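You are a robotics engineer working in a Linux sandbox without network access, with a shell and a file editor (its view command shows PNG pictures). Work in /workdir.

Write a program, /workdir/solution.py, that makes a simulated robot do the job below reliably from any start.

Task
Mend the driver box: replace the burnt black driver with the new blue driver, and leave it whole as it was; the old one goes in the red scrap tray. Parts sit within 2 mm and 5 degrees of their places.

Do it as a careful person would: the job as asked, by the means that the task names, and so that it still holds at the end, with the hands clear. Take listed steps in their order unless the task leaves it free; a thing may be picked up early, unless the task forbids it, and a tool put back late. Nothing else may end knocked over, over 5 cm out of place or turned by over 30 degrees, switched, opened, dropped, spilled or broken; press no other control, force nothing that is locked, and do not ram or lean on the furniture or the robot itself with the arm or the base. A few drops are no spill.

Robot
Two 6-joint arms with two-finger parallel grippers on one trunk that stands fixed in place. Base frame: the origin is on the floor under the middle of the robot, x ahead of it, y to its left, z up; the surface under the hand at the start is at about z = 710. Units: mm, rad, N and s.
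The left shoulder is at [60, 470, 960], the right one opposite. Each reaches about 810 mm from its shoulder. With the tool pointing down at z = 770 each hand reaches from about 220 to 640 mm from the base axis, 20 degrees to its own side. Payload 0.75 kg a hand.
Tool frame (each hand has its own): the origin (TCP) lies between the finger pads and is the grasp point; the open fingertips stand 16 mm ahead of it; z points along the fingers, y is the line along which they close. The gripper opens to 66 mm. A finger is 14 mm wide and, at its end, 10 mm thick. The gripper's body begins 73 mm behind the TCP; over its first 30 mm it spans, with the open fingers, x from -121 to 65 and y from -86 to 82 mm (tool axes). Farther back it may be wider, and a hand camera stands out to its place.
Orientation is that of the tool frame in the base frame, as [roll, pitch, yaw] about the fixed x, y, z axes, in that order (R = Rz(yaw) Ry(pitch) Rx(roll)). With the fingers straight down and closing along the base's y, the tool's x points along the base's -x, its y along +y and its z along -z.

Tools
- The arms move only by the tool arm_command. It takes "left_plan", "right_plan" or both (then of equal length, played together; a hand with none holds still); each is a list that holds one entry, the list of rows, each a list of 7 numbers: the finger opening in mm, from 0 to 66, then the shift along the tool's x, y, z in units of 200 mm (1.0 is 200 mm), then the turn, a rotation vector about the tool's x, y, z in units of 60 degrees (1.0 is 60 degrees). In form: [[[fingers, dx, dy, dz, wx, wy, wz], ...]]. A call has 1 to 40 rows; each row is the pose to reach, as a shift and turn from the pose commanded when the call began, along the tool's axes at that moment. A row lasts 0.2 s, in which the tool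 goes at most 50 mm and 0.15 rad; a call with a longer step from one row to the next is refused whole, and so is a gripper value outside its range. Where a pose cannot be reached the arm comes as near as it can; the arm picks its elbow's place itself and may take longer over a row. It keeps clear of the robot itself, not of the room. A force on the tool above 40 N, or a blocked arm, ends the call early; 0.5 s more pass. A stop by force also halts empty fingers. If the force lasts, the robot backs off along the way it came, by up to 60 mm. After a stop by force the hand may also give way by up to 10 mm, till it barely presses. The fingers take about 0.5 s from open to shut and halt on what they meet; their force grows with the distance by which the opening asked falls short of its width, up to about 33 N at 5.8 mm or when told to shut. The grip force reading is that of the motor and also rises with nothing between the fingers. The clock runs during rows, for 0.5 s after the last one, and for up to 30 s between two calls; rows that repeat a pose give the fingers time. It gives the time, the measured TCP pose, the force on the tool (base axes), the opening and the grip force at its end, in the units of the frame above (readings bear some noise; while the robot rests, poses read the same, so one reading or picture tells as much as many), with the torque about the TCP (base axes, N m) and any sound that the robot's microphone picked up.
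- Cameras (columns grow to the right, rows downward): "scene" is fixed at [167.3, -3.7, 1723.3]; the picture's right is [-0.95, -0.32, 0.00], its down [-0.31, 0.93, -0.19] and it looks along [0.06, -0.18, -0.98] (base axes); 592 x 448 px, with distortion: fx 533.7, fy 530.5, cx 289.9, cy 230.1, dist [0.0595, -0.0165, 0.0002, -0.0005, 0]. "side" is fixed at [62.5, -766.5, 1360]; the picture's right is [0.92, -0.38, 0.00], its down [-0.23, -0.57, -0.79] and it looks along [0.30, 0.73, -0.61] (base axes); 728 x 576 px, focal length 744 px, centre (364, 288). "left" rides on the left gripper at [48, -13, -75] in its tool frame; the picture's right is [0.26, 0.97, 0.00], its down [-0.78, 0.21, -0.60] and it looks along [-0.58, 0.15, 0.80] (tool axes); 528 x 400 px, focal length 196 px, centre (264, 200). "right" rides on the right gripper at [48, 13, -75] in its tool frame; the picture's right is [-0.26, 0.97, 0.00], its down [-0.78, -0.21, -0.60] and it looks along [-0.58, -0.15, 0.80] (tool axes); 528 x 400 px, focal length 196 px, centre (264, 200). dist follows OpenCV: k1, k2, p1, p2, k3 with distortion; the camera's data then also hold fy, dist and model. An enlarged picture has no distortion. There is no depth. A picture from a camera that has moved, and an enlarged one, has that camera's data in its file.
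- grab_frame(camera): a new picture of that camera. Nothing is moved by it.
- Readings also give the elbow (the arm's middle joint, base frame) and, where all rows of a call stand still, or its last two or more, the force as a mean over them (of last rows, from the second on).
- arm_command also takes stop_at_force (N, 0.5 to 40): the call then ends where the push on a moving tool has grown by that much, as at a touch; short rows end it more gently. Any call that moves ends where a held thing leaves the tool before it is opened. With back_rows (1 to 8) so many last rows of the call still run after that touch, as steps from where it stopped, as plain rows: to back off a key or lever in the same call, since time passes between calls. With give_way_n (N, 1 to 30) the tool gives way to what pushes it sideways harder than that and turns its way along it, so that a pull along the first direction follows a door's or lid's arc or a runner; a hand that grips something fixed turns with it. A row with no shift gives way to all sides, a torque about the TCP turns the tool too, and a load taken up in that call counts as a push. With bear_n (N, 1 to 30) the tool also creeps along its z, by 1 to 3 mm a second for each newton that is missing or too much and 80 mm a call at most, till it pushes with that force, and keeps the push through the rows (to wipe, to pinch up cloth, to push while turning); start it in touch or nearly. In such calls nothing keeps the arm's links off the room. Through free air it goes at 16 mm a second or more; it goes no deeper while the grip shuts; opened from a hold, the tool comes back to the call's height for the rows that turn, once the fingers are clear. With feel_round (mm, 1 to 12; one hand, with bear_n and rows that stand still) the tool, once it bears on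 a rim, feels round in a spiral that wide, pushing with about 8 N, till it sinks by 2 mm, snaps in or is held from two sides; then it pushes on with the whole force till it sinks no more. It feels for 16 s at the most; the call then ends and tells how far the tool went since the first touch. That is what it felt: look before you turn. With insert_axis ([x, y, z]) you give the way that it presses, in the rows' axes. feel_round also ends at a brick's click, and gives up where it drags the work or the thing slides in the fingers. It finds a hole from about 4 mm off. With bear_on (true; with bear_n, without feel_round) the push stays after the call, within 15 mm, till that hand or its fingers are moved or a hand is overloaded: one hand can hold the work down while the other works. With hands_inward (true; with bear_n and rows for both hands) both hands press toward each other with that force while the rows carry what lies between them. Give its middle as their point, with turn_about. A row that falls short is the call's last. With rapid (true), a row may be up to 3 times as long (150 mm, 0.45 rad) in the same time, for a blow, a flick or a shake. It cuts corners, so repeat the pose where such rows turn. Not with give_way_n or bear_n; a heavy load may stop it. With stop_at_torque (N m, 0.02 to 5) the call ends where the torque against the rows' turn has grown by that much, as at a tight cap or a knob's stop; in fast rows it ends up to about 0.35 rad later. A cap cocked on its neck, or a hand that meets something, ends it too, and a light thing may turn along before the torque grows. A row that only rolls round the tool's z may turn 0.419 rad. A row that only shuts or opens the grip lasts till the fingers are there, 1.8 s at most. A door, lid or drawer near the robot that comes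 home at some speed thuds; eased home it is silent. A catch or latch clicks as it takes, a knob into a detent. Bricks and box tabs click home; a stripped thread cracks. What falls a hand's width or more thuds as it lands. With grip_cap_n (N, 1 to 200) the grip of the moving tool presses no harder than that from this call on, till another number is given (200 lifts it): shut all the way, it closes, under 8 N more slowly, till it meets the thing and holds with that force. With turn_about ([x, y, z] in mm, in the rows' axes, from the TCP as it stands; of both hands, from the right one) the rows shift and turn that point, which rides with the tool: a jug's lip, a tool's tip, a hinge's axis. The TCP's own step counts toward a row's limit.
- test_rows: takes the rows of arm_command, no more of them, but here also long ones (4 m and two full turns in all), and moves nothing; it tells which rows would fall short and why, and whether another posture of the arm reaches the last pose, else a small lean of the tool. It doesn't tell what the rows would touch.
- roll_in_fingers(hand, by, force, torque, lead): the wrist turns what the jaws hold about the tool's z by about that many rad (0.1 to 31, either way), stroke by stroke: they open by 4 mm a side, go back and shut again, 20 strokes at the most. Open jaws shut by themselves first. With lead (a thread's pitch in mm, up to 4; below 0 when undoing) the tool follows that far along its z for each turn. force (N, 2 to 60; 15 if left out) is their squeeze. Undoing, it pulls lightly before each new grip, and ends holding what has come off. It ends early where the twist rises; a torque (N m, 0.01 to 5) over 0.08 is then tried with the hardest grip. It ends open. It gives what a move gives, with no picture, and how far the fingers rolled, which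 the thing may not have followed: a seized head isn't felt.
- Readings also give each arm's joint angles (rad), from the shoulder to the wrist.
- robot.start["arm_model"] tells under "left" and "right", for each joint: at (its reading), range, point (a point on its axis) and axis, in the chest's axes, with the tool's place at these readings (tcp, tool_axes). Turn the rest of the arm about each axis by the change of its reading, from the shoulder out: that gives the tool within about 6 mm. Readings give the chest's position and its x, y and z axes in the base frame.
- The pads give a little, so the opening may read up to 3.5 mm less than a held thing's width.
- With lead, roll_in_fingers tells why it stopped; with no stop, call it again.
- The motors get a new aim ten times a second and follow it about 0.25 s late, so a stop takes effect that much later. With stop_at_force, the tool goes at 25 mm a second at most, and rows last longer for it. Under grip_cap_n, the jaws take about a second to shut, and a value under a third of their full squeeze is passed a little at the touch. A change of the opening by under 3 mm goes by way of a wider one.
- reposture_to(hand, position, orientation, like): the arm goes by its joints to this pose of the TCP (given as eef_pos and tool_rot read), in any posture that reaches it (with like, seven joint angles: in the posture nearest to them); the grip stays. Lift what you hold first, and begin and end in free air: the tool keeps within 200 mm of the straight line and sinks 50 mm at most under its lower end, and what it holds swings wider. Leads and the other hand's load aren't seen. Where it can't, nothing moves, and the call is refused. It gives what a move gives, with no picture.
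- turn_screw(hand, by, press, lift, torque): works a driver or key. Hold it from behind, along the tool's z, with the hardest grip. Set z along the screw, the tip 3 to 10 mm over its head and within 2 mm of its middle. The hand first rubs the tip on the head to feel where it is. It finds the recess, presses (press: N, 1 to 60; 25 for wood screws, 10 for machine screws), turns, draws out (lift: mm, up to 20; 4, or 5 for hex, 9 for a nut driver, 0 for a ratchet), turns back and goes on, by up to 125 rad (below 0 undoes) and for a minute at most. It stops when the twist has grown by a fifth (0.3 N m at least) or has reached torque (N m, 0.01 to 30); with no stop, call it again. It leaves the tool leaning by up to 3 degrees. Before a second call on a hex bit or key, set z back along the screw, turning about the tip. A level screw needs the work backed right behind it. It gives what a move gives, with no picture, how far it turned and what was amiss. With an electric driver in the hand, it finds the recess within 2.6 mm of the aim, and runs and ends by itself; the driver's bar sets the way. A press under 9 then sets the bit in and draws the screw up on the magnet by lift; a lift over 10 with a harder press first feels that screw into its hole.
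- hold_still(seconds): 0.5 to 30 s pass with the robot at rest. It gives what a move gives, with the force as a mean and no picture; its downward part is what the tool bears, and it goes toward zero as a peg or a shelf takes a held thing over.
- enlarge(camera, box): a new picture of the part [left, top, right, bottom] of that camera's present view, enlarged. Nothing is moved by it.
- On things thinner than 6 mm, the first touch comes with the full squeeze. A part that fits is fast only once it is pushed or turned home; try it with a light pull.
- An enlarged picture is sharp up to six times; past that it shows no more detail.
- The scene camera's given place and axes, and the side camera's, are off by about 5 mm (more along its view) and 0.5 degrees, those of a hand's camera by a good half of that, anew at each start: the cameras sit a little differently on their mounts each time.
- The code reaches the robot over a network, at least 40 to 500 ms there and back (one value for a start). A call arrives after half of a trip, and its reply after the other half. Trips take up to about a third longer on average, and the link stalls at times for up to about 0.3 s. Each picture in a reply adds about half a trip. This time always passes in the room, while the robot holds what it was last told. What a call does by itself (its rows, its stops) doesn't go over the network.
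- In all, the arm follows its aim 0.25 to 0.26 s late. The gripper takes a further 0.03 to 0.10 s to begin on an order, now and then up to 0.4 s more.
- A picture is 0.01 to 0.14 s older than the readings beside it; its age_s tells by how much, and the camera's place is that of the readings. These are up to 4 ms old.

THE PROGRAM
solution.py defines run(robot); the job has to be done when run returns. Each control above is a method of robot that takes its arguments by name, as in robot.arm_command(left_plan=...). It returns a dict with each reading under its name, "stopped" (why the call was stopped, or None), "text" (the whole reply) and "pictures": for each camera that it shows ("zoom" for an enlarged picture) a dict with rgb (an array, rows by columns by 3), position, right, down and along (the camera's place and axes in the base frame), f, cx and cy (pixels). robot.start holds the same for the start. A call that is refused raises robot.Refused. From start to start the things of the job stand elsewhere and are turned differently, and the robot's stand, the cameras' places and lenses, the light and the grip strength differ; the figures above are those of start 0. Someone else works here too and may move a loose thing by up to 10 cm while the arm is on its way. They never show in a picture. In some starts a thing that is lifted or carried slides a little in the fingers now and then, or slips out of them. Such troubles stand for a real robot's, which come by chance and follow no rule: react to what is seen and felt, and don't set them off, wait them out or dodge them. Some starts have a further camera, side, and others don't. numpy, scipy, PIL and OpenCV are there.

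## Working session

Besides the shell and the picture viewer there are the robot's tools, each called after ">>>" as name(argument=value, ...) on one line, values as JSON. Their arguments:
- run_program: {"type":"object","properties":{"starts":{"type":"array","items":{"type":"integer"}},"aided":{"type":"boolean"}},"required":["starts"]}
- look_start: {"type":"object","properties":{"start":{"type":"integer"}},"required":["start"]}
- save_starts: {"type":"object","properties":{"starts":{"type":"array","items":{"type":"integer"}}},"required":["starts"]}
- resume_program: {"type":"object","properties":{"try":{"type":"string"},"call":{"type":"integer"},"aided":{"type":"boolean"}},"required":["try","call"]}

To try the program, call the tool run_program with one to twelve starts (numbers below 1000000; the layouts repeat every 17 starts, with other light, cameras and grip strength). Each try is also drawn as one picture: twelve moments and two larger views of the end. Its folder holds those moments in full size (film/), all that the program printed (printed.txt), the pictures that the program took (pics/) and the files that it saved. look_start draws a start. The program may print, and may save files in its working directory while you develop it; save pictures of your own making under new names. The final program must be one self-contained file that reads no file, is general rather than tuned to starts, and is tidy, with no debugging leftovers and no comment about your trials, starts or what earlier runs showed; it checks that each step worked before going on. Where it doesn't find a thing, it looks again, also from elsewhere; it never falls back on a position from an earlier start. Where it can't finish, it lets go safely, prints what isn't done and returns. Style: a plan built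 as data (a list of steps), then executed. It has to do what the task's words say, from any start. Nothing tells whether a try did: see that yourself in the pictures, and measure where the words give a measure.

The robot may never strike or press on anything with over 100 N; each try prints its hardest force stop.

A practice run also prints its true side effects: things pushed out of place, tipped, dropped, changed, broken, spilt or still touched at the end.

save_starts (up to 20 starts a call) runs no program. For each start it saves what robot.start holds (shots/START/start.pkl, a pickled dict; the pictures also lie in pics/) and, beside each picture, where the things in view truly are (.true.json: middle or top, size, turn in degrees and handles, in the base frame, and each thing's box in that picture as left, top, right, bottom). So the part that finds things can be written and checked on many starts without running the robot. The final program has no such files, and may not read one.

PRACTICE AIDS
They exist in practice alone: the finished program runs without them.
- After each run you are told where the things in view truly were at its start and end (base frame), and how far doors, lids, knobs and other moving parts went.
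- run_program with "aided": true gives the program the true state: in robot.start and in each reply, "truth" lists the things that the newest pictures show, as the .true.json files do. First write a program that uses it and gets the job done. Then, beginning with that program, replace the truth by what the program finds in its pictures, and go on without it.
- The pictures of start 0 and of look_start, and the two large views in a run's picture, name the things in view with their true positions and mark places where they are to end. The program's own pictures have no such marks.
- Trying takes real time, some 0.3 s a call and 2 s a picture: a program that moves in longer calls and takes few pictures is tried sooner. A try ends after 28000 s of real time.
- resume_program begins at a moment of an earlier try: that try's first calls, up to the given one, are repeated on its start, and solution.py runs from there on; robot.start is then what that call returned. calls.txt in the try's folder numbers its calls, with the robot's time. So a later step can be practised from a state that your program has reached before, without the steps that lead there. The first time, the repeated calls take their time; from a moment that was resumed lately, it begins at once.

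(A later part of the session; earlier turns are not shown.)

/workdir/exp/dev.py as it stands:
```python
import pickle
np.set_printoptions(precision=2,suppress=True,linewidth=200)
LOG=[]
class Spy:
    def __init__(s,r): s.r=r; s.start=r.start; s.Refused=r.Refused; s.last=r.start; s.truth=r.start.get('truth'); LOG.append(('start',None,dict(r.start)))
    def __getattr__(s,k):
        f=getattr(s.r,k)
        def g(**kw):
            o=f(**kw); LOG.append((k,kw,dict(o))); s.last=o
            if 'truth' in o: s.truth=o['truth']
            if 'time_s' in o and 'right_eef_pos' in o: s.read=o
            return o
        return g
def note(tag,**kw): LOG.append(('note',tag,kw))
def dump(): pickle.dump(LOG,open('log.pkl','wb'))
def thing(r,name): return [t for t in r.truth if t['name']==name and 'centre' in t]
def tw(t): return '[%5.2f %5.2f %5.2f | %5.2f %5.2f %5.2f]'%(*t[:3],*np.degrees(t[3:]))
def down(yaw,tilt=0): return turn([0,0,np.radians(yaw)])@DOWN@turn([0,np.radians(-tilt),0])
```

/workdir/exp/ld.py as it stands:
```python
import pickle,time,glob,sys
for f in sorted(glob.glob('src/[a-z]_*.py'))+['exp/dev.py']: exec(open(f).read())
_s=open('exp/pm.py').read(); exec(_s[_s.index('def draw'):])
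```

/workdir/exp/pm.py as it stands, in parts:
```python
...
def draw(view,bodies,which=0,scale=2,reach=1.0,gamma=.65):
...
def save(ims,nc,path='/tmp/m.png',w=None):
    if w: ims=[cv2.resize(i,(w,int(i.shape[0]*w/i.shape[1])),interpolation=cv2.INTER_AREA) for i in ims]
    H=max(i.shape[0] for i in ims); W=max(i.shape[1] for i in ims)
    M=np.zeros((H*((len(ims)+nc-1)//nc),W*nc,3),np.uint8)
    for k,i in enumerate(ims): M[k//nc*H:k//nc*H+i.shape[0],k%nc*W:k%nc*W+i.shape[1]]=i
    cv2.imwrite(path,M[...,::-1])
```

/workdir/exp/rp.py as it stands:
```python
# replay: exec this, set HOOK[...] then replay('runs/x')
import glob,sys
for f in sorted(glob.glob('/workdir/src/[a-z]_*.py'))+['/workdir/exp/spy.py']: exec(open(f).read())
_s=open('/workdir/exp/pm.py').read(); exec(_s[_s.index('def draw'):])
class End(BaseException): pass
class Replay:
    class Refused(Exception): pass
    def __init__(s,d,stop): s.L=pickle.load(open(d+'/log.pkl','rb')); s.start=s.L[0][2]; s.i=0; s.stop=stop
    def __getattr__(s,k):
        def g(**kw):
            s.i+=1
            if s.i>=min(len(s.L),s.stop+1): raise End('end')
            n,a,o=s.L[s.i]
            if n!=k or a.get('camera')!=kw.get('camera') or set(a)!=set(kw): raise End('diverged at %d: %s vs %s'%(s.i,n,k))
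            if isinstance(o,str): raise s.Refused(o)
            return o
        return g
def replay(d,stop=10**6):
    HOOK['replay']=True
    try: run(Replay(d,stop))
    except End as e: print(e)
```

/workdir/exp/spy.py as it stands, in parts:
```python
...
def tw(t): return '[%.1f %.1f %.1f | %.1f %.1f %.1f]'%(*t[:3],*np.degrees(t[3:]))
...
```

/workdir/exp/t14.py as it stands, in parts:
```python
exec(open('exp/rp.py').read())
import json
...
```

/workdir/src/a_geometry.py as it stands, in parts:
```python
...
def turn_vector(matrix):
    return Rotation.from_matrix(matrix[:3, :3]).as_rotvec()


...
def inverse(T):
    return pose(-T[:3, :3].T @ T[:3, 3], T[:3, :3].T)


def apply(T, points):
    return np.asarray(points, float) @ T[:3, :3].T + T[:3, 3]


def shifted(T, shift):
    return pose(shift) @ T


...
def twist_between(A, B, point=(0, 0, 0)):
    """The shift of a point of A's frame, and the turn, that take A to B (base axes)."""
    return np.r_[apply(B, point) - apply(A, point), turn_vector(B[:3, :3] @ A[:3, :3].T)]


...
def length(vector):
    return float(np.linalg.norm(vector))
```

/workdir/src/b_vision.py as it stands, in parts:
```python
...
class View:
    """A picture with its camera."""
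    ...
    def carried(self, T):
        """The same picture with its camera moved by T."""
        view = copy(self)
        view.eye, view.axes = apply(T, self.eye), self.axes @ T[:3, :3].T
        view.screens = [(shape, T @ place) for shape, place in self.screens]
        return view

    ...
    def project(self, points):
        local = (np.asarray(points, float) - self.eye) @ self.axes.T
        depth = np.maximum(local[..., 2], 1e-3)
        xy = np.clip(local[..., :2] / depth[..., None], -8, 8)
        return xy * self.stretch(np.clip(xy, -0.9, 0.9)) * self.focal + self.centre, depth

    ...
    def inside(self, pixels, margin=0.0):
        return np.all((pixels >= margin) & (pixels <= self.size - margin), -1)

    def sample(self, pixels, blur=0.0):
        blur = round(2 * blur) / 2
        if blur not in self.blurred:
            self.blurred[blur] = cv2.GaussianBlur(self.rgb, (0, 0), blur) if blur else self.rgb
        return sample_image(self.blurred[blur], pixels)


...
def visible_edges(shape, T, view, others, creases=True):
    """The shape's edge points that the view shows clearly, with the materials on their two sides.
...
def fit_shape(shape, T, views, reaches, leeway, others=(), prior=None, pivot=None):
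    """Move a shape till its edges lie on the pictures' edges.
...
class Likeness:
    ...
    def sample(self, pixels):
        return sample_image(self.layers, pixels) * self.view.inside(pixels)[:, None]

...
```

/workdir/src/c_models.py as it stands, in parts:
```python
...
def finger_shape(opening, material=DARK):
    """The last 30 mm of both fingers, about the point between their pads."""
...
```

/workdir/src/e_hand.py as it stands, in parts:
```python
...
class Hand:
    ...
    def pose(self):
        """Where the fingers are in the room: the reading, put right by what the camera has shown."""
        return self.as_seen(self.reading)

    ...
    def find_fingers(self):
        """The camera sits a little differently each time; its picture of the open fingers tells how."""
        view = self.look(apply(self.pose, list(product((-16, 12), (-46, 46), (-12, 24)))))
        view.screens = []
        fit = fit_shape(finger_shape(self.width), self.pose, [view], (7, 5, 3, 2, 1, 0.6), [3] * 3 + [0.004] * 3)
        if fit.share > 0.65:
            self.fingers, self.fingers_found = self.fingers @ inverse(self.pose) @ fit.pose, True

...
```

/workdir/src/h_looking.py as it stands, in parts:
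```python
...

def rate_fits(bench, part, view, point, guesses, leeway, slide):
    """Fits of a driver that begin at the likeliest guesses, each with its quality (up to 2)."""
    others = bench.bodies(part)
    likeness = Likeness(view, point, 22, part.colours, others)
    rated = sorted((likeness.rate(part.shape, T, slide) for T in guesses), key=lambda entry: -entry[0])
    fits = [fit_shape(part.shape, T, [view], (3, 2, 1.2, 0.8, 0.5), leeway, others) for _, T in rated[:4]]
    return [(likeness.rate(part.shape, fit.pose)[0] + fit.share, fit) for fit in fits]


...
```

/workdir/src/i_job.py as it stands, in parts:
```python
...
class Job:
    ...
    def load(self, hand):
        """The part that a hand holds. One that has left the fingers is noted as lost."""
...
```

```bash
cd /workdir && cat exp/t15.py && python - <<'E'
import pickle,numpy as np
np.set_printoptions(precision=2,suppress=True,linewidth=200)
L=pickle.load(open('runs/013_start0/log.pkl','rb'))
for i in list(range(18,29))+list(range(43,53)):
    k,a,o=L[i]
    if k!='arm_command': continue
    p=np.array(a['right_plan'][0]); 
    print(i,len(p),'last row',p[-1,0],p[-1,1:4]*200,'pos',o['right_eef_pos'],'F',o['right_ft_force'],o.get('right_mean force'),'w',o['right_grip_width'],o['right_grip_force'],[l for l in o['text'].splitlines() if l.startswith('heard')])
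print(L[20][2]['text'])
E
```

```text
exec(open('exp/ld.py').read())
# rebuild aims from logs -> per call: joint lag, last direction
def calls(d):
    L=pickle.load(open(d+'/log.pkl','rb')); st=L[0][2]; out=[]
    rd=lambda o,s: pose(o[s+'_eef_pos'],Rotation.from_euler('xyz',o[s+'_tool_rot']).as_matrix())
    C={s:Chain(st,s) for s in('left','right')}; aim={s:rd(st,s) for s in C}; last={s:rd(st,s) for s in C}
    for n,(k,a,o) in enumerate(L):
        if k=='reposture_to': s=a['hand']; aim[s]=pose(a['position'],Rotation.from_euler('xyz',a['orientation']).as_matrix()); last[s]=rd(o,s)
        if k!='arm_command': continue
        s=list(a)[0].split('_')[0]; rows=np.array(a[s+'_plan'][0]); A=[aim[s]@pose(r[1:4]*200,turn(r[4:]*np.pi/3)) for r in rows]
        qa=C[s].joints(np.array([aim[s]]+A)); q=C[s].joints(rd(o,s)); q0=C[s].joints(last[s])
        out.append(dict(n=n,side=s,qa=qa,q=q,q0=q0,T=rd(o,s),stopped=o['stopped'],F=o[s+'_ft_force'],raw=np.array(o[s+'_joint angles']),chain=C[s]))
        aim[s]=A[-1]; last[s]=rd(o,s)
    return out
if __name__=='__main__':
  for d,a,b in (('runs/013_start0',98,111),('runs/013_start7',70,103)):
    for c in calls(d):
        if a<=c['n']<=b: print(c['n'],np.round(c['T'][:3,3]),'q',c['q'],'dq',np.round((c['q']-c['q0'])*1e3).astype(int),'lag',np.round((c['q']-c['qa'][-1])*1e3).astype(int),c['F'],'j2 %.3f'%c['raw'][2])
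18 7 last row 66.0 [ 2.92  0.98 25.4 ] pos [304.1, -56.5, 784.1] F [-0.2, 2.3, 1.7] None w 66.1 0.1 []
19 2 last row 66.0 [ -4.54  -1.75 -10.41] pos [303.6, -56.4, 784.0] F [-2.0, -2.6, -0.3] None w 66.1 0.0 []
20 4 last row 0.0 [0. 0. 0.] pos [304.5, -56.6, 784.1] F [-0.1, -0.3, -1.0] [-0.13, -0.43, -0.18] w 47.3 33.4 ['heard: pop']
21 6 last row 0.0 [ -5.72  -4.01 -17.09] pos [304.6, -55.9, 786.8] F [-0.6, -1.0, -4.9] None w 47.3 32.6 []
22 8 last row 0.0 [ 3.54  1.41 13.33] pos [304.7, -55.8, 787.2] F [-5.3, -7.9, -2.6] None w 47.3 32.4 []
23 10 last row 0.0 [-1.03  0.13 -2.06] pos [304.6, -56.1, 785.5] F [-2.0, -2.6, -2.4] None w 47.3 32.8 []
24 11 last row 0.0 [-4.63 -2.97 -6.99] pos [304.9, -55.6, 787.8] F [-3.1, -5.6, -0.9] None w 47.3 33.5 []
25 14 last row 0.0 [ -3.09  -2.72 -10.73] pos [304.5, -55.7, 786.8] F [-3.2, -4.3, -6.3] None w 47.3 33.2 []
26 17 last row 0.0 [-1.35 -0.1   1.18] pos [304.6, -55.6, 786.3] F [-5.4, -7.1, -7.0] None w 47.3 33.1 []
27 22 last row 0.0 [ -8.59  -5.47 -17.35] pos [312.7, -45.2, 806.5] F [0.7, 1.5, -2.1] None w 47.3 33.3 []
28 4 last row 0.0 [ 13.8   12.34 -11.6 ] pos [302.9, -54.7, 820.9] F [1.2, -0.7, -3.4] None w 47.3 33.0 []
43 6 last row 24.0 [-3.49  0.18 23.48] pos [313.0, -76.4, 780.8] F [1.0, 0.8, 2.3] None w 24.1 0.0 []
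44 2 last row 24.0 [ -1.64   3.06 -10.32] pos [313.9, -77.1, 780.5] F [-0.3, -1.4, -1.0] None w 24.1 0.1 []
45 4 last row 0.0 [0. 0. 0.] pos [313.8, -75.7, 781.2] F [-0.6, 0.4, 0.9] [-0.84, -0.74, -0.26] w 11.7 33.4 []
46 6 last row 0.0 [ -1.69   6.17 -17.38] pos [313.5, -75.7, 781.7] F [0.0, 0.0, -5.0] None w 11.7 32.8 []
47 7 last row 0.0 [-1.29 -0.66  4.74] pos [313.7, -75.6, 782.2] F [-1.5, -1.7, -3.7] None w 11.6 32.6 []
48 9 last row 0.0 [ 0.99  1.42 -1.7 ] pos [313.9, -75.4, 782.4] F [1.8, 1.4, -3.3] None w 11.6 32.9 []
49 11 last row 0.0 [-1.82  1.06 -3.79] pos [314.0, -75.3, 782.8] F [-3.7, -5.3, -4.0] None w 11.6 33.2 []
50 13 last row 0.0 [-1.07  2.83 -5.35] pos [314.1, -75.4, 783.1] F [-3.2, -3.9, -9.1] None w 11.6 33.3 []
51 16 last row 0.0 [ 0.02  2.73 -0.13] pos [315.4, -75.0, 786.6] F [-3.1, -7.2, -2.7] None w 11.6 33.0 ['heard: pop']
52 5 last row 0.0 [  9.62  -7.05 -26.61] pos [313.4, -75.8, 819.2] F [0.0, -0.2, -3.5] None w 11.6 32.9 []
time_s: 57.2
left_eef_pos: [308.6, 339.7, 1020.8]
left_tool_rot: [-3.098, 0.449, 2.376]
left_ft_force: [0.6, -1.0, -0.2]
left_mean force: [1.34, -0.59, -0.05]
left_wrist_torque: [0.0, -0.02, 0.0]
left_grip_width: 65.9
left_grip_force: 0.0
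left_joint angles: [0.321, -0.504, 0.0, 2.244, 0.267, 1.025, -0.553]
left_elbow: [-26.4, 501.5, 1250.1]
right_eef_pos: [304.5, -56.6, 784.1]
right_tool_rot: [-3.136, 0.01, -1.522]
right_ft_force: [-0.1, -0.3, -1.0]
right_mean force: [-0.13, -0.43, -0.18]
right_wrist_torque: [0.09, -0.07, 0.0]
right_grip_width: 47.3
right_grip_force: 33.4
right_joint angles: [1.037, 0.674, 0.0, 1.515, 0.002, 0.942, -0.585]
right_elbow: [178.8, -267.5, 1157.5]
right joints allow a turn about the tool's z of: [3.491, -2.443]
chest position: [0.1, 0.0, 959.9]
chest axes: [[1.0, 0.0, 0.0], [0.0, 1.0, 0.0], [0.0, 0.0, 1.0]]
heard: pop
```

```bash
cd /workdir && python exp/t15.py | cut -c1-200; cat mont.py; python mont.py /tmp/m.png 2 700 runs/013_start0/film/07_155s.png runs/013_start0/film/11_307s.png
```

```text
98 [298. 152. 794.] q [-0.97 -0.85  1.57  0.1   1.   -2.38] dq [ -648  1011  -468   368   -33 -2929] lag [  3 -15  -2  -1   1   1] [0.3, 1.7, 1.7] j2 0.000
100 [276. 133. 799.] q [-0.96 -0.89  1.61 -0.1   0.93 -0.65] dq [  12  -38   41 -206  -66 1725] lag [ -2 -16  -9   5   1  -8] [-0.1, -1.4, 1.7] j2 0.000
102 [278. 129. 761.] q [-0.96 -0.78  1.58 -0.11  0.88 -0.63] dq [  0 111 -35  -9 -49  21] lag [ -4 -12   3   5   7  -6] [-3.2, 4.7, 0.6] j2 0.000
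104 [280. 125. 742.] q [-0.96 -0.73  1.58 -0.13  0.82 -0.62] dq [  2  41   3 -16 -67  10] lag [ -5 -24  -8  -3   5  -3] [-0.6, 0.3, 9.5] j2 0.000
105 [279. 132. 744.] q [-0.95 -0.74  1.58 -0.11  0.85 -0.63] dq [ 4 -4  2 16 29 -5] lag [-2 20 -8 -2 -4  4] [2.5, -4.4, -3.2] j2 0.000
106 [280. 128. 742.] q [-0.95 -0.74  1.59 -0.13  0.82 -0.61] dq [  0   1   3 -14 -29  17] lag [ -1 -37 -10  -5  15   7] [-2.1, 2.4, 19.7] j2 0.000
107 [279. 131. 747.] q [-0.96 -0.75  1.58 -0.11  0.85 -0.63] dq [ -1 -10  -2  14  30 -26] lag [ 4 23  5 -1 -1  0] [-1.1, 1.1, -4.1] j2 0.000
108 [281. 123. 740.] q [-0.96 -0.73  1.58 -0.13  0.8  -0.62] dq [ -3  17  -1 -20 -51  19] lag [ -7 -44 -14 -11   5   2] [-3.3, -3.0, 17.4] j2 0.000
109 [280. 131. 747.] q [-0.95 -0.75  1.58 -0.11  0.84 -0.63] dq [  4 -17   2  23  50 -18] lag [-3 22 -2 -1 -3 -1] [0.8, -1.5, -3.6] j2 0.000
110 [279. 135. 732.] q [-0.95 -0.72  1.6  -0.13  0.81 -0.6 ] dq [  8  29  14 -19 -39  33] lag [  2 -38 -12  -8  23  12] [-4.0, 6.7, 27.5] j2 0.000
111 [279. 135. 732.] q [-0.95 -0.72  1.6  -0.13  0.81 -0.6 ] dq [0 0 0 0 0 0] lag [  2 -10  -4  -6  10   6] [-2.1, 2.6, 12.2] j2 0.000
70 [493. -88. 787.] q [ 0.77 -0.39  0.71 -0.16  1.22  1.41] dq [  182   558 -1043  -197   400  1384] lag [ -3   3 -13   3  18  -4] [-4.6, -3.1, 1.8] j2 0.000
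72 [493. -85. 761.] q [ 0.78 -0.36  0.74 -0.16  1.13  1.41] dq [  4  28  35  -5 -91   6] lag [ -2  -4 -16   3  15  -2] [1.8, 0.7, 0.7] j2 0.000
74 [493. -86. 737.] q [ 0.78 -0.33  0.75 -0.16  1.07  1.41] dq [ -3  38  11   0 -57  -1] lag [  2 -13  -4  -1  -1  -5] [-1.0, 0.9, 3.4] j2 0.000
75 [492. -85. 749.] q [ 0.78 -0.34  0.73 -0.16  1.12  1.41] dq [  0 -12 -20   8  45  -2] lag [-4 44 -2  2 -4 -3] [-0.3, -0.7, -3.4] j2 0.000
76 [493. -84. 736.] q [ 0.78 -0.31  0.73 -0.17  1.09  1.42] dq [  2  23  -1 -10 -31   6] lag [ -3  -6 -34   3  16  -6] [2.6, 2.3, 9.9] j2 0.000
77 [488. -88. 743.] q [ 0.78 -0.34  0.75 -0.16  1.12  1.41] dq [  0 -23  19   6  28  -4] lag [  3  44 -15   1   1  -1] [4.3, 4.9, -3.4] j2 0.000
78 [490. -86. 736.] q [ 0.78 -0.33  0.77 -0.17  1.07  1.43] dq [  2   5  17 -10 -48  15] lag [  2 -16 -28   0  16   1] [1.3, 2.7, 10.5] j2 0.000
79 [489. -88. 743.] q [ 0.78 -0.34  0.75 -0.16  1.11  1.42] dq [ -1  -5 -16   5  42  -9] lag [ 5 42  0 -5 -2  8] [-0.7, 0.0, -2.4] j2 0.000
80 [492. -85. 735.] q [ 0.78 -0.32  0.76 -0.17  1.07  1.42] dq [ -1  11   5  -2 -40   0] lag [  7 -17 -41  -2  23  -3] [4.6, 7.4, 14.8] j2 0.000
81 [491. -85. 736.] q [ 0.78 -0.33  0.76 -0.17  1.07  1.42] dq [ 1 -4  5 -1  0  1] lag [  3   9 -15  -3  10   3] [-2.2, -1.5, 2.0] j2 0.000
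82 [491. -86. 737.] q [ 0.78 -0.33  0.76 -0.17  1.07  1.42] dq [ 0 -3  1  1  4 -1] lag [  3   6 -14  -2  14   2] [-1.6, -0.7, 0.6] j2 0.000
83 [491. -88. 772.] q [ 0.77 -0.39  0.76 -0.16  1.15  1.4 ] dq [ -4 -60  -4   8  78 -15] lag [ 4 36  0 -5 -6  4] [3.3, 4.2, -3.1] j2 0.000
85 [294. -58. 768.] q [ 0.98 -0.72  1.44  0.24  0.78 -1.35] dq [  209  -332   687   397  -375 -2755] lag [ -1 -10  -3 -14   2   6] [0.1, 0.9, 2.0] j2 0.000
86 [298. -48. 750.] q [ 0.98 -0.66  1.4   0.27  0.74 -1.38] dq [  0  62 -42  27 -31 -23] lag [  1  -4  -4 -13  14   7] [-3.3, -4.2, 2.3] j2 0.000
87 [297. -48. 738.] q [ 0.98 -0.64  1.41  0.28  0.71 -1.38] dq [  1  20  10  12 -37  -7] lag [  2 -17 -13  -9  16  14] [-0.2, -0.4, 15.4] j2 0.000
88 [297. -48. 739.] q [ 0.98 -0.64  1.41  0.28  0.71 -1.39] dq [ 0 -1  0  0  0 -2] lag [  2  20  -4 -11   1   2] [0.2, 2.2, -1.4] j2 0.000
89 [297. -48. 739.] q [ 0.98 -0.64  1.41  0.28  0.71 -1.38] dq [ 0  0 -1 -1  0  5] lag [  2  20  -5 -11   1   7] [0.7, 2.3, -1.4] j2 0.000
90 [299. -47. 789.] q [ 0.98 -0.75  1.41  0.25  0.81 -1.34] dq [  -2 -107   -4  -25  102   38] lag [-1 38 -3 -6  1  1] [0.0, 0.1, -2.6] j2 0.000
92 [306. -57. 792.] q [ 1.03 -0.73  1.34  0.02  0.93  0.49] dq [  46   20  -70 -233  119 1832] lag [ -3  -4 -14  -3  13   2] [1.1, 1.0, 2.9] j2 0.000
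94 [306. -58. 756.] q [ 1.03 -0.66  1.36  0.02  0.84  0.48] dq [ -1  68  17   0 -87  -5] lag [  5 -11  -6 -12   7  15] [0.7, 1.9, 3.0] j2 0.000
96 [307. -54. 736.] q [ 1.03 -0.61  1.34  0.01  0.8   0.48] dq [  5  52 -19  -7 -40  -3] lag [  1 -18  -2  -7  10   5] [-2.9, -4.8, 8.2] j2 0.000
97 [308. -60. 747.] q [ 1.02 -0.64  1.35  0.02  0.83  0.48] dq [-10 -30  12   6  33  -2] lag [-2 28 -3 -9  2 -2] [3.3, 5.4, -3.4] j2 0.000
98 [305. -62. 727.] q [ 1.03 -0.6   1.35  0.02  0.79  0.48] dq [  5  42   4  -2 -41   3] lag [ -4 -12  -4  -5  15  -2] [-2.9, -3.1, 8.2] j2 0.000
99 [305. -58. 742.] q [ 1.03 -0.62  1.34  0.01  0.83  0.49] dq [  5 -26 -11  -4  35  10] lag [-1 31  1 -8  4  6] [-0.3, -0.8, -2.4] j2 0.000
100 [306. -58. 728.] q [ 1.03 -0.59  1.34  0.02  0.8   0.49] dq [ -3  30  -4   3 -29  -7] lag [  2  -7   3 -11  11  10] [-2.6, -4.5, 2.1] j2 0.000
101 [307. -58. 743.] q [ 1.03 -0.62  1.34  0.02  0.83  0.48] dq [ -2 -30  -2   2  36  -4] lag [ -2  35 -11  -6  11   2] [0.7, 1.5, -3.7] j2 0.000
102 [306. -56. 731.] q [ 1.03 -0.6   1.34  0.01  0.8   0.49] dq [  4  24   1  -5 -33   8] lag [-1 -5 -8 -9 11  5] [-1.2, -1.1, 2.5] j2 0.000
103 [306. -56. 731.] q [ 1.03 -0.6   1.34  0.01  0.8   0.49] dq [ 0  0  1  1 -4 -1] lag [ 0 13 -3 -9  5  7] [1.5, 1.2, 0.3] j2 0.000
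import sys
from PIL import Image
out=sys.argv[1]; nc=int(sys.argv[2]); w=int(sys.argv[3]); fs=sys.argv[4:]
ims=[Image.open(f).convert('RGB') for f in fs]
ims=[i.resize((w,int(i.height*w/i.width)),Image.LANCZOS) for i in ims]
h=max(i.height for i in ims)
M=Image.new('RGB',(w*nc,h*((len(ims)+nc-1)//nc)))
for k,i in enumerate(ims): M.paste(i,((k%nc)*w,(k//nc)*h))
M.save(out)
```

View /tmp/m.png

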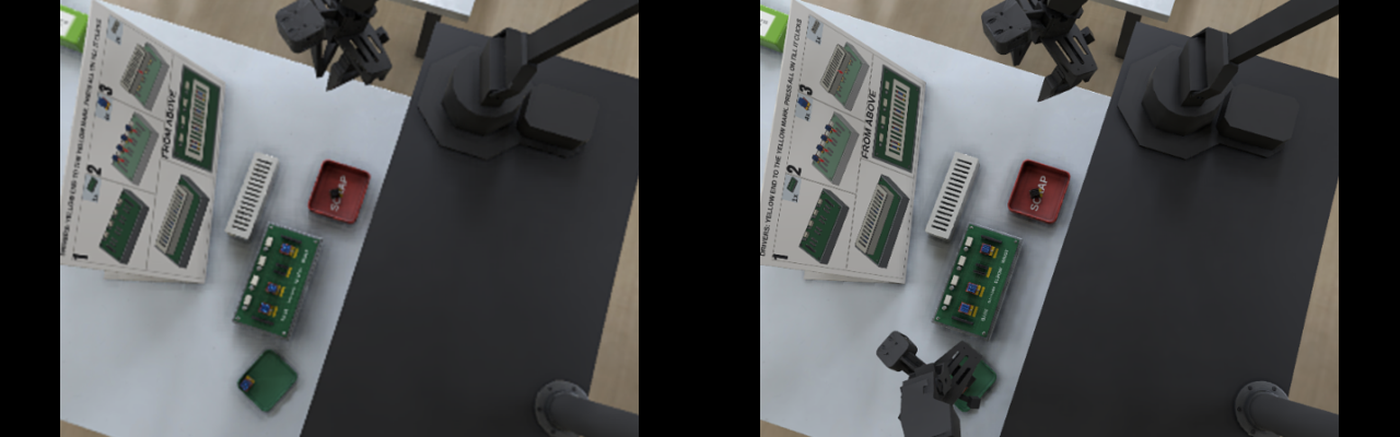

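```bash
cd /workdir && sed -n '/def draw/,$p' exp/pm.py && cat > /tmp/a.py <<'E'
exec(open('exp/rp.py').read())
ims=[]
def h(n,o,shape,T,views,*a,**k):
    if n in (5,9) :
        print('FF',n,o.share,o.count,tw(twist_between(T,o.pose))); ims.append(draw(views[0],[(shape,o.pose)]))
def h2(n,o,b,p,v,*a):
    if n in (65,103):
        q,f=max(o,key=lambda e:e[0]); ims.append(draw(v,[(p.shape,f.pose),(finger_shape(24),v.screens[0][1])]))
HOOK['fit_shape']=h; HOOK['rate_fits']=h2
import io,contextlib
with contextlib.redirect_stdout(io.StringIO()) as s: replay('runs/013_start0',104)
print([l for l in s.getvalue().splitlines() if l.startswith('FF')])
save(ims,2,w=760)
E
python /tmp/a.py
```

```text
def draw(view,bodies,which=0,scale=2,reach=1.0,gamma=.65):
    im=cv2.resize((255*(np.clip(view.rgb,0,255)/255)**gamma).astype(np.uint8),None,fx=scale,fy=scale,interpolation=cv2.INTER_CUBIC)
    for k,(shape,T) in enumerate(bodies):
        if which is not None and k!=which: continue
        e=visible_edges(shape,T,view,[b for j,b in enumerate(bodies) if j!=k])
        if not len(e.index): continue
        m=match_edges(shape,T,e,reach); err,dep=edge_errors(apply(T,shape.points[m.index]),m)
        good=set(m.index[np.abs(err)<np.maximum(.9,.25*view.focal[0]/dep)])
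        for i,u in zip(e.index,view.project(apply(T,shape.points[e.index]))[0]):
            cv2.circle(im,tuple(np.round((u*scale-.5)*8).astype(int)),9,(0,255,255) if i in good else (255,0,255),-1,cv2.LINE_AA,3)
    return im
def save(ims,nc,path='/tmp/m.png',w=None):
    if w: ims=[cv2.resize(i,(w,int(i.shape[0]*w/i.shape[1])),interpolation=cv2.INTER_AREA) for i in ims]
    H=max(i.shape[0] for i in ims); W=max(i.shape[1] for i in ims)
    M=np.zeros((H*((len(ims)+nc-1)//nc),W*nc,3),np.uint8)
    for k,i in enumerate(ims): M[k//nc*H:k//nc*H+i.shape[0],k%nc*W:k%nc*W+i.shape[1]]=i
    cv2.imwrite(path,M[...,::-1])
['FF 5 0.8703703703703703 94 [1.9 -1.5 3.0 | -0.6 0.2 0.8]', 'FF 9 1.0 108 [-1.5 2.1 0.7 | 0.1 0.1 -0.1]']
```

View /tmp/m.png

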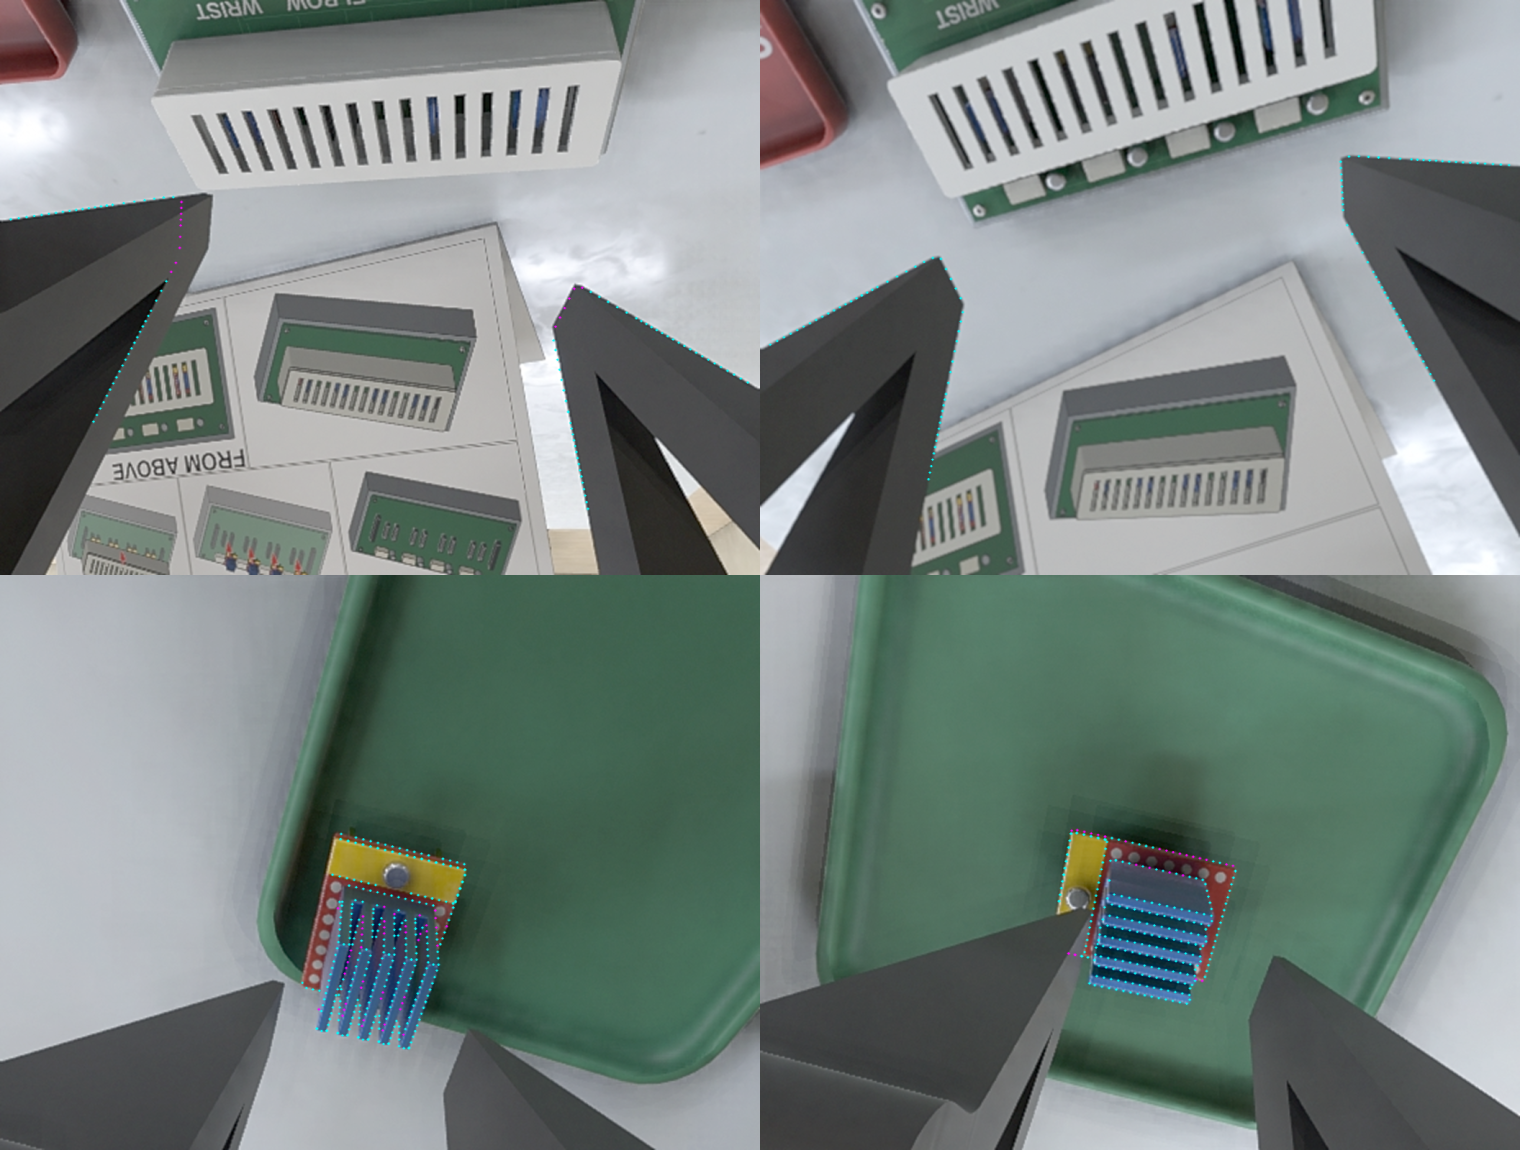

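```bash
cd /workdir && cat > exp/t16.py <<'E'
exec(open('exp/ld.py').read())
np.set_printoptions(precision=1,suppress=True,linewidth=200)
import glob
ims=[]
for d in sorted(glob.glob('runs/01[123]_*')):
    L=pickle.load(open(d+'/log.pkl','rb')); st=L[0][2]; last=st; seen=set()
    for k,a,o in L[1:]:
        if k=='arm_command': last=o
        if k=='enlarge' and a['camera'] in('left','right') and a['camera'] not in seen:
            s=a['camera']; seen.add(s)
            rd=pose(last[s+'_eef_pos'],Rotation.from_euler('xyz',last[s+'_tool_rot']).as_matrix()); w=last[s+'_grip_width']
            v=View(o['pictures']['zoom']).carried(inverse(rd)); T=pose((3.7,0,-1.5)); sh=finger_shape(w)
            f0=fit_shape(sh,T,[v],(7,5,3,2,1,.6),[3]*3+[.004]*3)
            t=time.time()
            fs=[fit_shape(sh,shifted(T,s_),[v],(4,3,2,1,.6),[3]*3+[.004]*3,prior=T) for s_ in np.vstack([[0,0,0],4*np.eye(3),-4*np.eye(3)])]
            b=max(fs,key=merit)
            print(d[5:],s,'w',w,'old %.2f %d'%(f0.share,f0.count),f0.pose[:3,3],'new %.2f %d'%(b.share,b.count),b.pose[:3,3],np.degrees(turn_vector(b.pose)),'n agreeing',sum(length((f.pose-b.pose)[:3,3])<.7 for f in fs),'%.1fs'%(time.time()-t))
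E
python exp/t16.py
```

```text
011_start0 left w 65.9 old 0.40 20 [ 1.  -0.3 -2.7] new 0.61 30 [ 2.6  3.7 -3.3] [ 0.1 -0.  -0. ] n agreeing 1 0.2s
011_start0 right w 66.1 old 0.90 53 [ 5.9  2.4 -3.4] new 0.90 53 [ 5.9  2.4 -3.4] [-0.2  0.1  0.1] n agreeing 6 0.2s
011_start1 left w 65.9 old 0.65 36 [6.6 1.5 0.1] new 0.96 49 [4.2 0.6 0.1] [0. 0. 0.] n agreeing 5 0.4s
011_start1 right w 66.1 old 0.98 49 [ 2.9 -1.1 -1.3] new 0.98 49 [ 2.9 -1.1 -1.3] [-0.  0.  0.] n agreeing 5 0.3s
011_start10 left w 66.1 old 1.00 56 [ 5.2 -1.9 -1.6] new 1.00 56 [ 5.2 -1.9 -1.5] [ 0. -0. -0.] n agreeing 6 0.3s
011_start10 right w 66.2 old 1.00 51 [ 2.5 -1.  -2.7] new 1.00 51 [ 2.5 -1.  -2.7] [-0.  0.  0.] n agreeing 4 0.3s
011_start11 left w 66.0 old 0.90 44 [ 1.5 -0.7 -0.9] new 0.90 44 [ 1.5 -0.7 -0.9] [-0. -0.  0.] n agreeing 4 0.2s
011_start11 right w 66.1 old 0.98 48 [ 1.8  1.5 -2.2] new 0.98 48 [ 1.8  1.5 -2.2] [-0.   0.1  0. ] n agreeing 3 0.3s
011_start13 left w 66.1 old 0.98 51 [ 2.7 -1.2 -2.3] new 0.98 51 [ 2.7 -1.2 -2.3] [ 0.   0.1 -0. ] n agreeing 4 0.2s
011_start13 right w 65.9 old 0.93 54 [ 4.7  1.6 -2.2] new 0.93 54 [ 4.7  1.6 -2.2] [-0.1  0.   0. ] n agreeing 6 0.2s
011_start15 left w 65.7 old 0.82 41 [ 2.8 -0.1 -1.8] new 0.90 43 [3.3 3.7 0.6] [ 0.   0.1 -0. ] n agreeing 1 0.3s
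011_start15 right w 66.1 old 0.82 41 [ 2.4 -1.3 -1.7] new 0.82 41 [ 2.4 -1.3 -1.7] [ 0. -0. -0.] n agreeing 5 0.2s
011_start16 left w 65.9 old 0.98 49 [ 1.9 -0.4 -1.4] new 0.98 49 [ 1.9 -0.4 -1.4] [ 0.1  0.1 -0. ] n agreeing 5 0.2s
011_start16 right w 66.1 old 1.00 54 [ 3.4  2.3 -2.5] new 1.00 54 [ 3.4  2.3 -2.5] [-0.1  0.2  0.1] n agreeing 6 0.2s
011_start2 left w 66.2 old 0.90 47 [ 3.7  0.7 -1.1] new 0.90 47 [ 3.7  0.7 -1.1] [-0.  -0.1  0. ] n agreeing 6 0.2s
011_start2 right w 66.0 old 1.00 53 [ 3.5  2.3 -0.6] new 1.00 53 [ 3.5  2.3 -0.6] [ 0. -0. -0.] n agreeing 6 0.3s
011_start4 left w 66.1 old 1.00 62 [ 9.  -2.6 -2.5] new 1.00 62 [ 9.  -2.6 -2.5] [ 0.1 -0.1 -0. ] n agreeing 1 0.2s
011_start4 right w 66.2 old 0.83 44 [ 5.8 -1.9  2.6] new 0.85 45 [ 5.8 -1.9  2.6] [ 0.1  0.1 -0. ] n agreeing 5 0.3s
011_start6 left w 66.3 old 0.81 44 [ 5.6 -1.  -0.8] new 0.98 49 [5.9 2.8 1.8] [-0.  0.  0.] n agreeing 2 0.2s
011_start6 right w 66.2 old 0.96 45 [ 1.4 -1.5 -1.3] new 0.96 45 [ 1.4 -1.5 -1.3] [-0.1  0.1  0. ] n agreeing 2 0.2s
011_start7 left w 66.1 old 0.77 40 [ 1.1 -2.2 -3. ] new 0.92 46 [ 2.1  2.1 -1.3] [ 0.   0.1 -0. ] n agreeing 2 0.2s
011_start7 right w 66.1 old 0.77 40 [ 2.1 -0.5 -1.6] new 0.77 40 [ 2.1 -0.5 -1.6] [-0.  0.  0.] n agreeing 5 0.2s
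011_start9 left w 66.3 old 0.81 42 [ 2.  -2.2 -2.5] new 0.90 44 [2.5 1.7 0.1] [-0.  0.  0.] n agreeing 2 0.2s
011_start9 right w 66.0 old 0.84 43 [ 4.5 -1.2 -0.7] new 0.84 43 [ 4.5 -1.2 -0.7] [-0.  0.  0.] n agreeing 5 0.3s
012_start14 left w 65.7 old 0.98 110 [ 5.6 -2.9 -3.6] new 0.98 110 [ 5.6 -2.9 -3.6] [ 0.1  0.  -0.1] n agreeing 4 0.3s
012_start14 right w 65.9 old 0.97 104 [ 5.9 -0.1 -1.5] new 0.97 104 [ 5.9 -0.1 -1.5] [-0.1  0.   0.2] n agreeing 5 0.3s
013_start0 left w 65.9 old 0.87 94 [ 0.6 -0.8 -3.6] new 0.87 94 [ 0.6 -0.8 -3.6] [ 0.4  0.  -1. ] n agreeing 5 0.3s
013_start0 right w 66.1 old 1.00 108 [ 5.2  2.1 -2.2] new 1.00 108 [ 5.2  2.1 -2.2] [-0.1  0.1  0.1] n agreeing 6 0.3s
013_start13 left w 66.1 old 0.97 103 [ 2.5 -1.5 -2.1] new 0.97 103 [ 2.5 -1.5 -2.1] [ 0.1 -0.  -0.2] n agreeing 4 0.4s
013_start13 right w 65.9 old 0.98 106 [ 5.3  1.3 -2.9] new 0.98 106 [ 5.3  1.3 -2.9] [-0.1  0.   0.1] n agreeing 7 0.3s
013_start7 left w 66.1 old 0.75 79 [1.6 2.  0.6] new 0.75 79 [1.6 2.  0.6] [ 0.1  0.1 -0.2] n agreeing 2 0.3s
013_start7 right w 66.1 old 0.83 95 [ 4.4  3.1 -6.7] new 0.90 95 [ 2.1 -0.2  0.6] [-0.   0.  -0.1] n agreeing 4 0.3s
```

```bash
cd /workdir && cat > exp/t16.py <<'E'
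exec(open('exp/ld.py').read())
np.set_printoptions(precision=1,suppress=True,linewidth=200)
import glob
def edge_contrast(shape, T, view, shifts, width, others=()):
    edges = visible_edges(shape, T, view, others)
    pixels, depth = view.project(apply(T, shape.points[edges.index]) + shifts[:, None])
    step = max(1.0, width * view.focal[0] / np.median(depth))
    behind, ahead = (np.log(view.sample(pixels + k * step * edges.normals, 0.5 * step).mean(-1) + 12) for k in (-1, 1))
    order = np.sign(BRIGHTNESS[edges.ahead] - BRIGHTNESS[edges.behind])
    rise = np.tanh(2 * (ahead - behind))
    return (np.where(order, order * rise, np.abs(rise)) * view.inside(pixels)).mean(1)
ims=[]
for d in sorted(glob.glob('runs/01[123]_*')):
    L=pickle.load(open(d+'/log.pkl','rb')); st=L[0][2]; last=st; seen=set()
    for k,a,o in L[1:]:
        if k=='arm_command': last=o
        if k=='enlarge' and a['camera'] in('left','right') and a['camera'] not in seen:
            s=a['camera']; seen.add(s)
            rd=pose(last[s+'_eef_pos'],Rotation.from_euler('xyz',last[s+'_tool_rot']).as_matrix()); w=last[s+'_grip_width']
            v=View(o['pictures']['zoom']).carried(inverse(rd)); T=pose((3.7,0,-1.5)); sh=finger_shape(w)
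            t=time.time()
            S=np.array(list(product(np.arange(-9,9.1),repeat=3)))
            c=edge_contrast(sh,T,v,S,1.0); i=c.argmax(); c2=np.where(np.linalg.norm(S-S[i],axis=1)>4.5,c,-1)
            b=fit_shape(sh,shifted(T,S[i]),[v],(1.5,1,.6,.6),[3]*3+[.004]*3)
            print(d[5:],s,'w',w,'grid %.2f'%c[i],S[i],'2nd %.2f'%c2.max(),S[c2.argmax()],'new %.2f %d'%(b.share,b.count),b.pose[:3,3],np.degrees(turn_vector(b.pose)),'%.1fs'%(time.time()-t))
            if b.share<.9 or d.endswith('013_start0'): ims.append(draw(v,[(sh,b.pose)]))
save(ims,3,w=520)
E
python exp/t16.py
```

```text
011_start0 left w 65.9 grid 0.91 [-6.  2.  7.] 2nd 0.88 [-3.  3.  1.] new 0.95 39 [-2.2  2.   4.9] [ 0.1  0.  -0. ] 0.5s
011_start0 right w 66.1 grid 0.87 [ 3.  2. -5.] 2nd 0.86 [0. 4. 3.] new 0.90 54 [ 6.8  1.9 -5.6] [-0.1  0.1  0. ] 0.2s
011_start1 left w 65.9 grid 0.69 [ 2.  1. -3.] 2nd 0.69 [0. 0. 1.] new 0.96 52 [ 5.1  1.  -2.1] [-0.  0.  0.] 0.3s
011_start1 right w 66.1 grid 0.92 [-3.  0.  5.] 2nd 0.92 [-5.  1.  9.] new 0.98 45 [ 1.  -0.4  3.2] [-0. -0.  0.] 0.2s
011_start10 left w 66.1 grid 0.97 [ 0. -3.  3.] 2nd 0.97 [-2. -4.  8.] new 0.96 52 [ 4.6 -2.2 -0.1] [ 0.1 -0.  -0. ] 0.2s
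011_start10 right w 66.2 grid 0.93 [-3.  0.  2.] 2nd 0.93 [-5.  1.  6.] new 1.00 50 [ 1.9 -0.7 -1.4] [-0.1 -0.   0.1] 0.2s
011_start11 left w 66.0 grid 0.91 [-5. -2.  8.] 2nd 0.85 [-3. -1.  3.] new 0.91 40 [-1.2 -1.9  5.3] [ 0.  -0.1 -0. ] 0.1s
011_start11 right w 66.1 grid 0.84 [-5.  3.  5.] 2nd 0.83 [-7.  4.  9.] new 0.93 42 [-0.7  2.6  3.2] [-0.  0.  0.] 0.2s
011_start13 left w 66.1 grid 0.90 [-2. -2.  1.] 2nd 0.90 [-4. -3.  5.] new 0.98 51 [ 2.3 -1.4 -1.4] [ 0.1  0.1 -0.1] 0.1s
011_start13 right w 65.9 grid 0.86 [ 2.  1. -4.] 2nd 0.85 [0. 2. 1.] new 0.97 57 [ 5.4  1.2 -4. ] [-0.   0.1  0. ] 0.1s
011_start15 left w 65.7 grid 0.85 [ 1.  4. -1.] 2nd 0.84 [-1.  3.  3.] new 0.88 42 [ 4.   3.9 -0.8] [ 0.   0.1 -0. ] 0.1s
011_start15 right w 66.1 grid 0.77 [ 0. -5.  0.] 2nd 0.76 [ 2. -6. -4.] new 0.83 38 [ 3.1 -5.   0.2] [ 0.1  0.  -0.1] 0.1s
011_start16 left w 65.9 grid 0.97 [-3. -1.  2.] 2nd 0.97 [-5. -2.  6.] new 1.00 49 [ 1.3 -0.6  0. ] [ 0.1  0.1 -0.1] 0.2s
011_start16 right w 66.1 grid 0.91 [-1.  3.  0.] 2nd 0.91 [-5.  5.  9.] new 1.00 54 [ 3.2  2.4 -2.1] [-0.2  0.2  0.1] 0.1s
011_start2 left w 66.2 grid 0.90 [ 1.  1. -2.] 2nd 0.89 [-1.  0.  3.] new 0.91 49 [ 4.1  0.9 -2.1] [-0. -0.  0.] 0.2s
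011_start2 right w 66.0 grid 0.89 [ 1.  2. -2.] 2nd 0.88 [-1.  3.  2.] new 1.00 54 [ 3.8  2.1 -1.3] [ 0.  0. -0.] 0.2s
011_start4 left w 66.1 grid 0.97 [ 5. -3. -1.] 2nd 0.97 [ 2. -5.  7.] new 1.00 63 [ 9.3 -2.5 -3.2] [ 0.  -0.1 -0. ] 0.2s
011_start4 right w 66.2 grid 0.85 [ 0. -1.  9.] 2nd 0.82 [ 2. -2.  5.] new 0.84 41 [ 4.2 -1.2  6.9] [-0.   0.1  0. ] 0.2s
011_start6 left w 66.3 grid 0.95 [1. 2. 5.] 2nd 0.95 [3. 3. 0.] new 0.96 46 [5.  2.4 4.1] [ 0.  0. -0.] 0.2s
011_start6 right w 66.2 grid 0.97 [-6.  0.  7.] 2nd 0.97 [-4. -1.  3.] new 0.98 41 [-1.5 -0.4  5.2] [-0.1  0.1  0.1] 0.2s
011_start7 left w 66.1 grid 0.75 [-4.  1.  4.] 2nd 0.74 [-2.  2.  0.] new 0.89 41 [0.8 1.6 1.8] [ 0.1  0.1 -0.1] 0.2s
011_start7 right w 66.1 grid 0.73 [-3.  0.  2.] 2nd 0.72 [ 0. -1. -4.] new 0.82 41 [ 1.4 -0.2 -0. ] [-0.1  0.   0. ] 0.2s
011_start9 left w 66.3 grid 0.85 [-1.  2.  1.] 2nd 0.85 [-3.  1.  5.] new 0.90 43 [2.2 1.6 0.7] [-0.  0.  0.] 0.2s
011_start9 right w 66.0 grid 0.66 [ 3. -2.  9.] 2nd 0.65 [ 1. -1.  0.] new 0.71 35 [ 6.9 -1.8  7.4] [-0.  -0.1 -0. ] 0.1s
012_start14 left w 65.7 grid 0.85 [ 2. -3. -3.] 2nd 0.65 [ 3. -3. -8.] new 0.98 110 [ 5.6 -2.9 -3.7] [ 0.1  0.  -0.1] 0.5s
012_start14 right w 65.9 grid 0.92 [2. 0. 0.] 2nd 0.78 [ 3.  0. -5.] new 0.97 104 [ 5.9 -0.1 -1.5] [-0.1  0.   0.1] 0.3s
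013_start0 left w 65.9 grid 0.91 [-5.  2.  4.] 2nd 0.86 [-3.  0. -2.] new 0.92 89 [-1.7  2.2  3.6] [0. 0. 0.] 0.2s
013_start0 right w 66.1 grid 0.92 [ 1.  2. -1.] 2nd 0.74 [ 2.  2. -6.] new 1.00 108 [ 5.2  2.1 -2.2] [-0.1  0.1  0.1] 0.2s
013_start13 left w 66.1 grid 0.89 [-1. -1. -1.] 2nd 0.73 [-3. -2.  3.] new 0.97 103 [ 2.5 -1.5 -2.1] [ 0.1 -0.  -0.2] 0.2s
013_start13 right w 65.9 grid 0.90 [1. 1. 0.] 2nd 0.81 [ 2.  1. -5.] new 0.98 106 [ 5.3  1.3 -2.9] [-0.1  0.   0.1] 0.3s
013_start7 left w 66.1 grid 0.67 [-2.  2.  0.] 2nd 0.66 [ 3.  4. -9.] new 0.75 80 [1.6 2.  0.6] [ 0.1  0.1 -0.2] 0.2s
013_start7 right w 66.1 grid 0.74 [-2.  0.  2.] 2nd 0.69 [ 1.  3. -7.] new 0.90 95 [ 2.  -0.2  0.7] [ 0.   0.  -0.1] 0.3s
```

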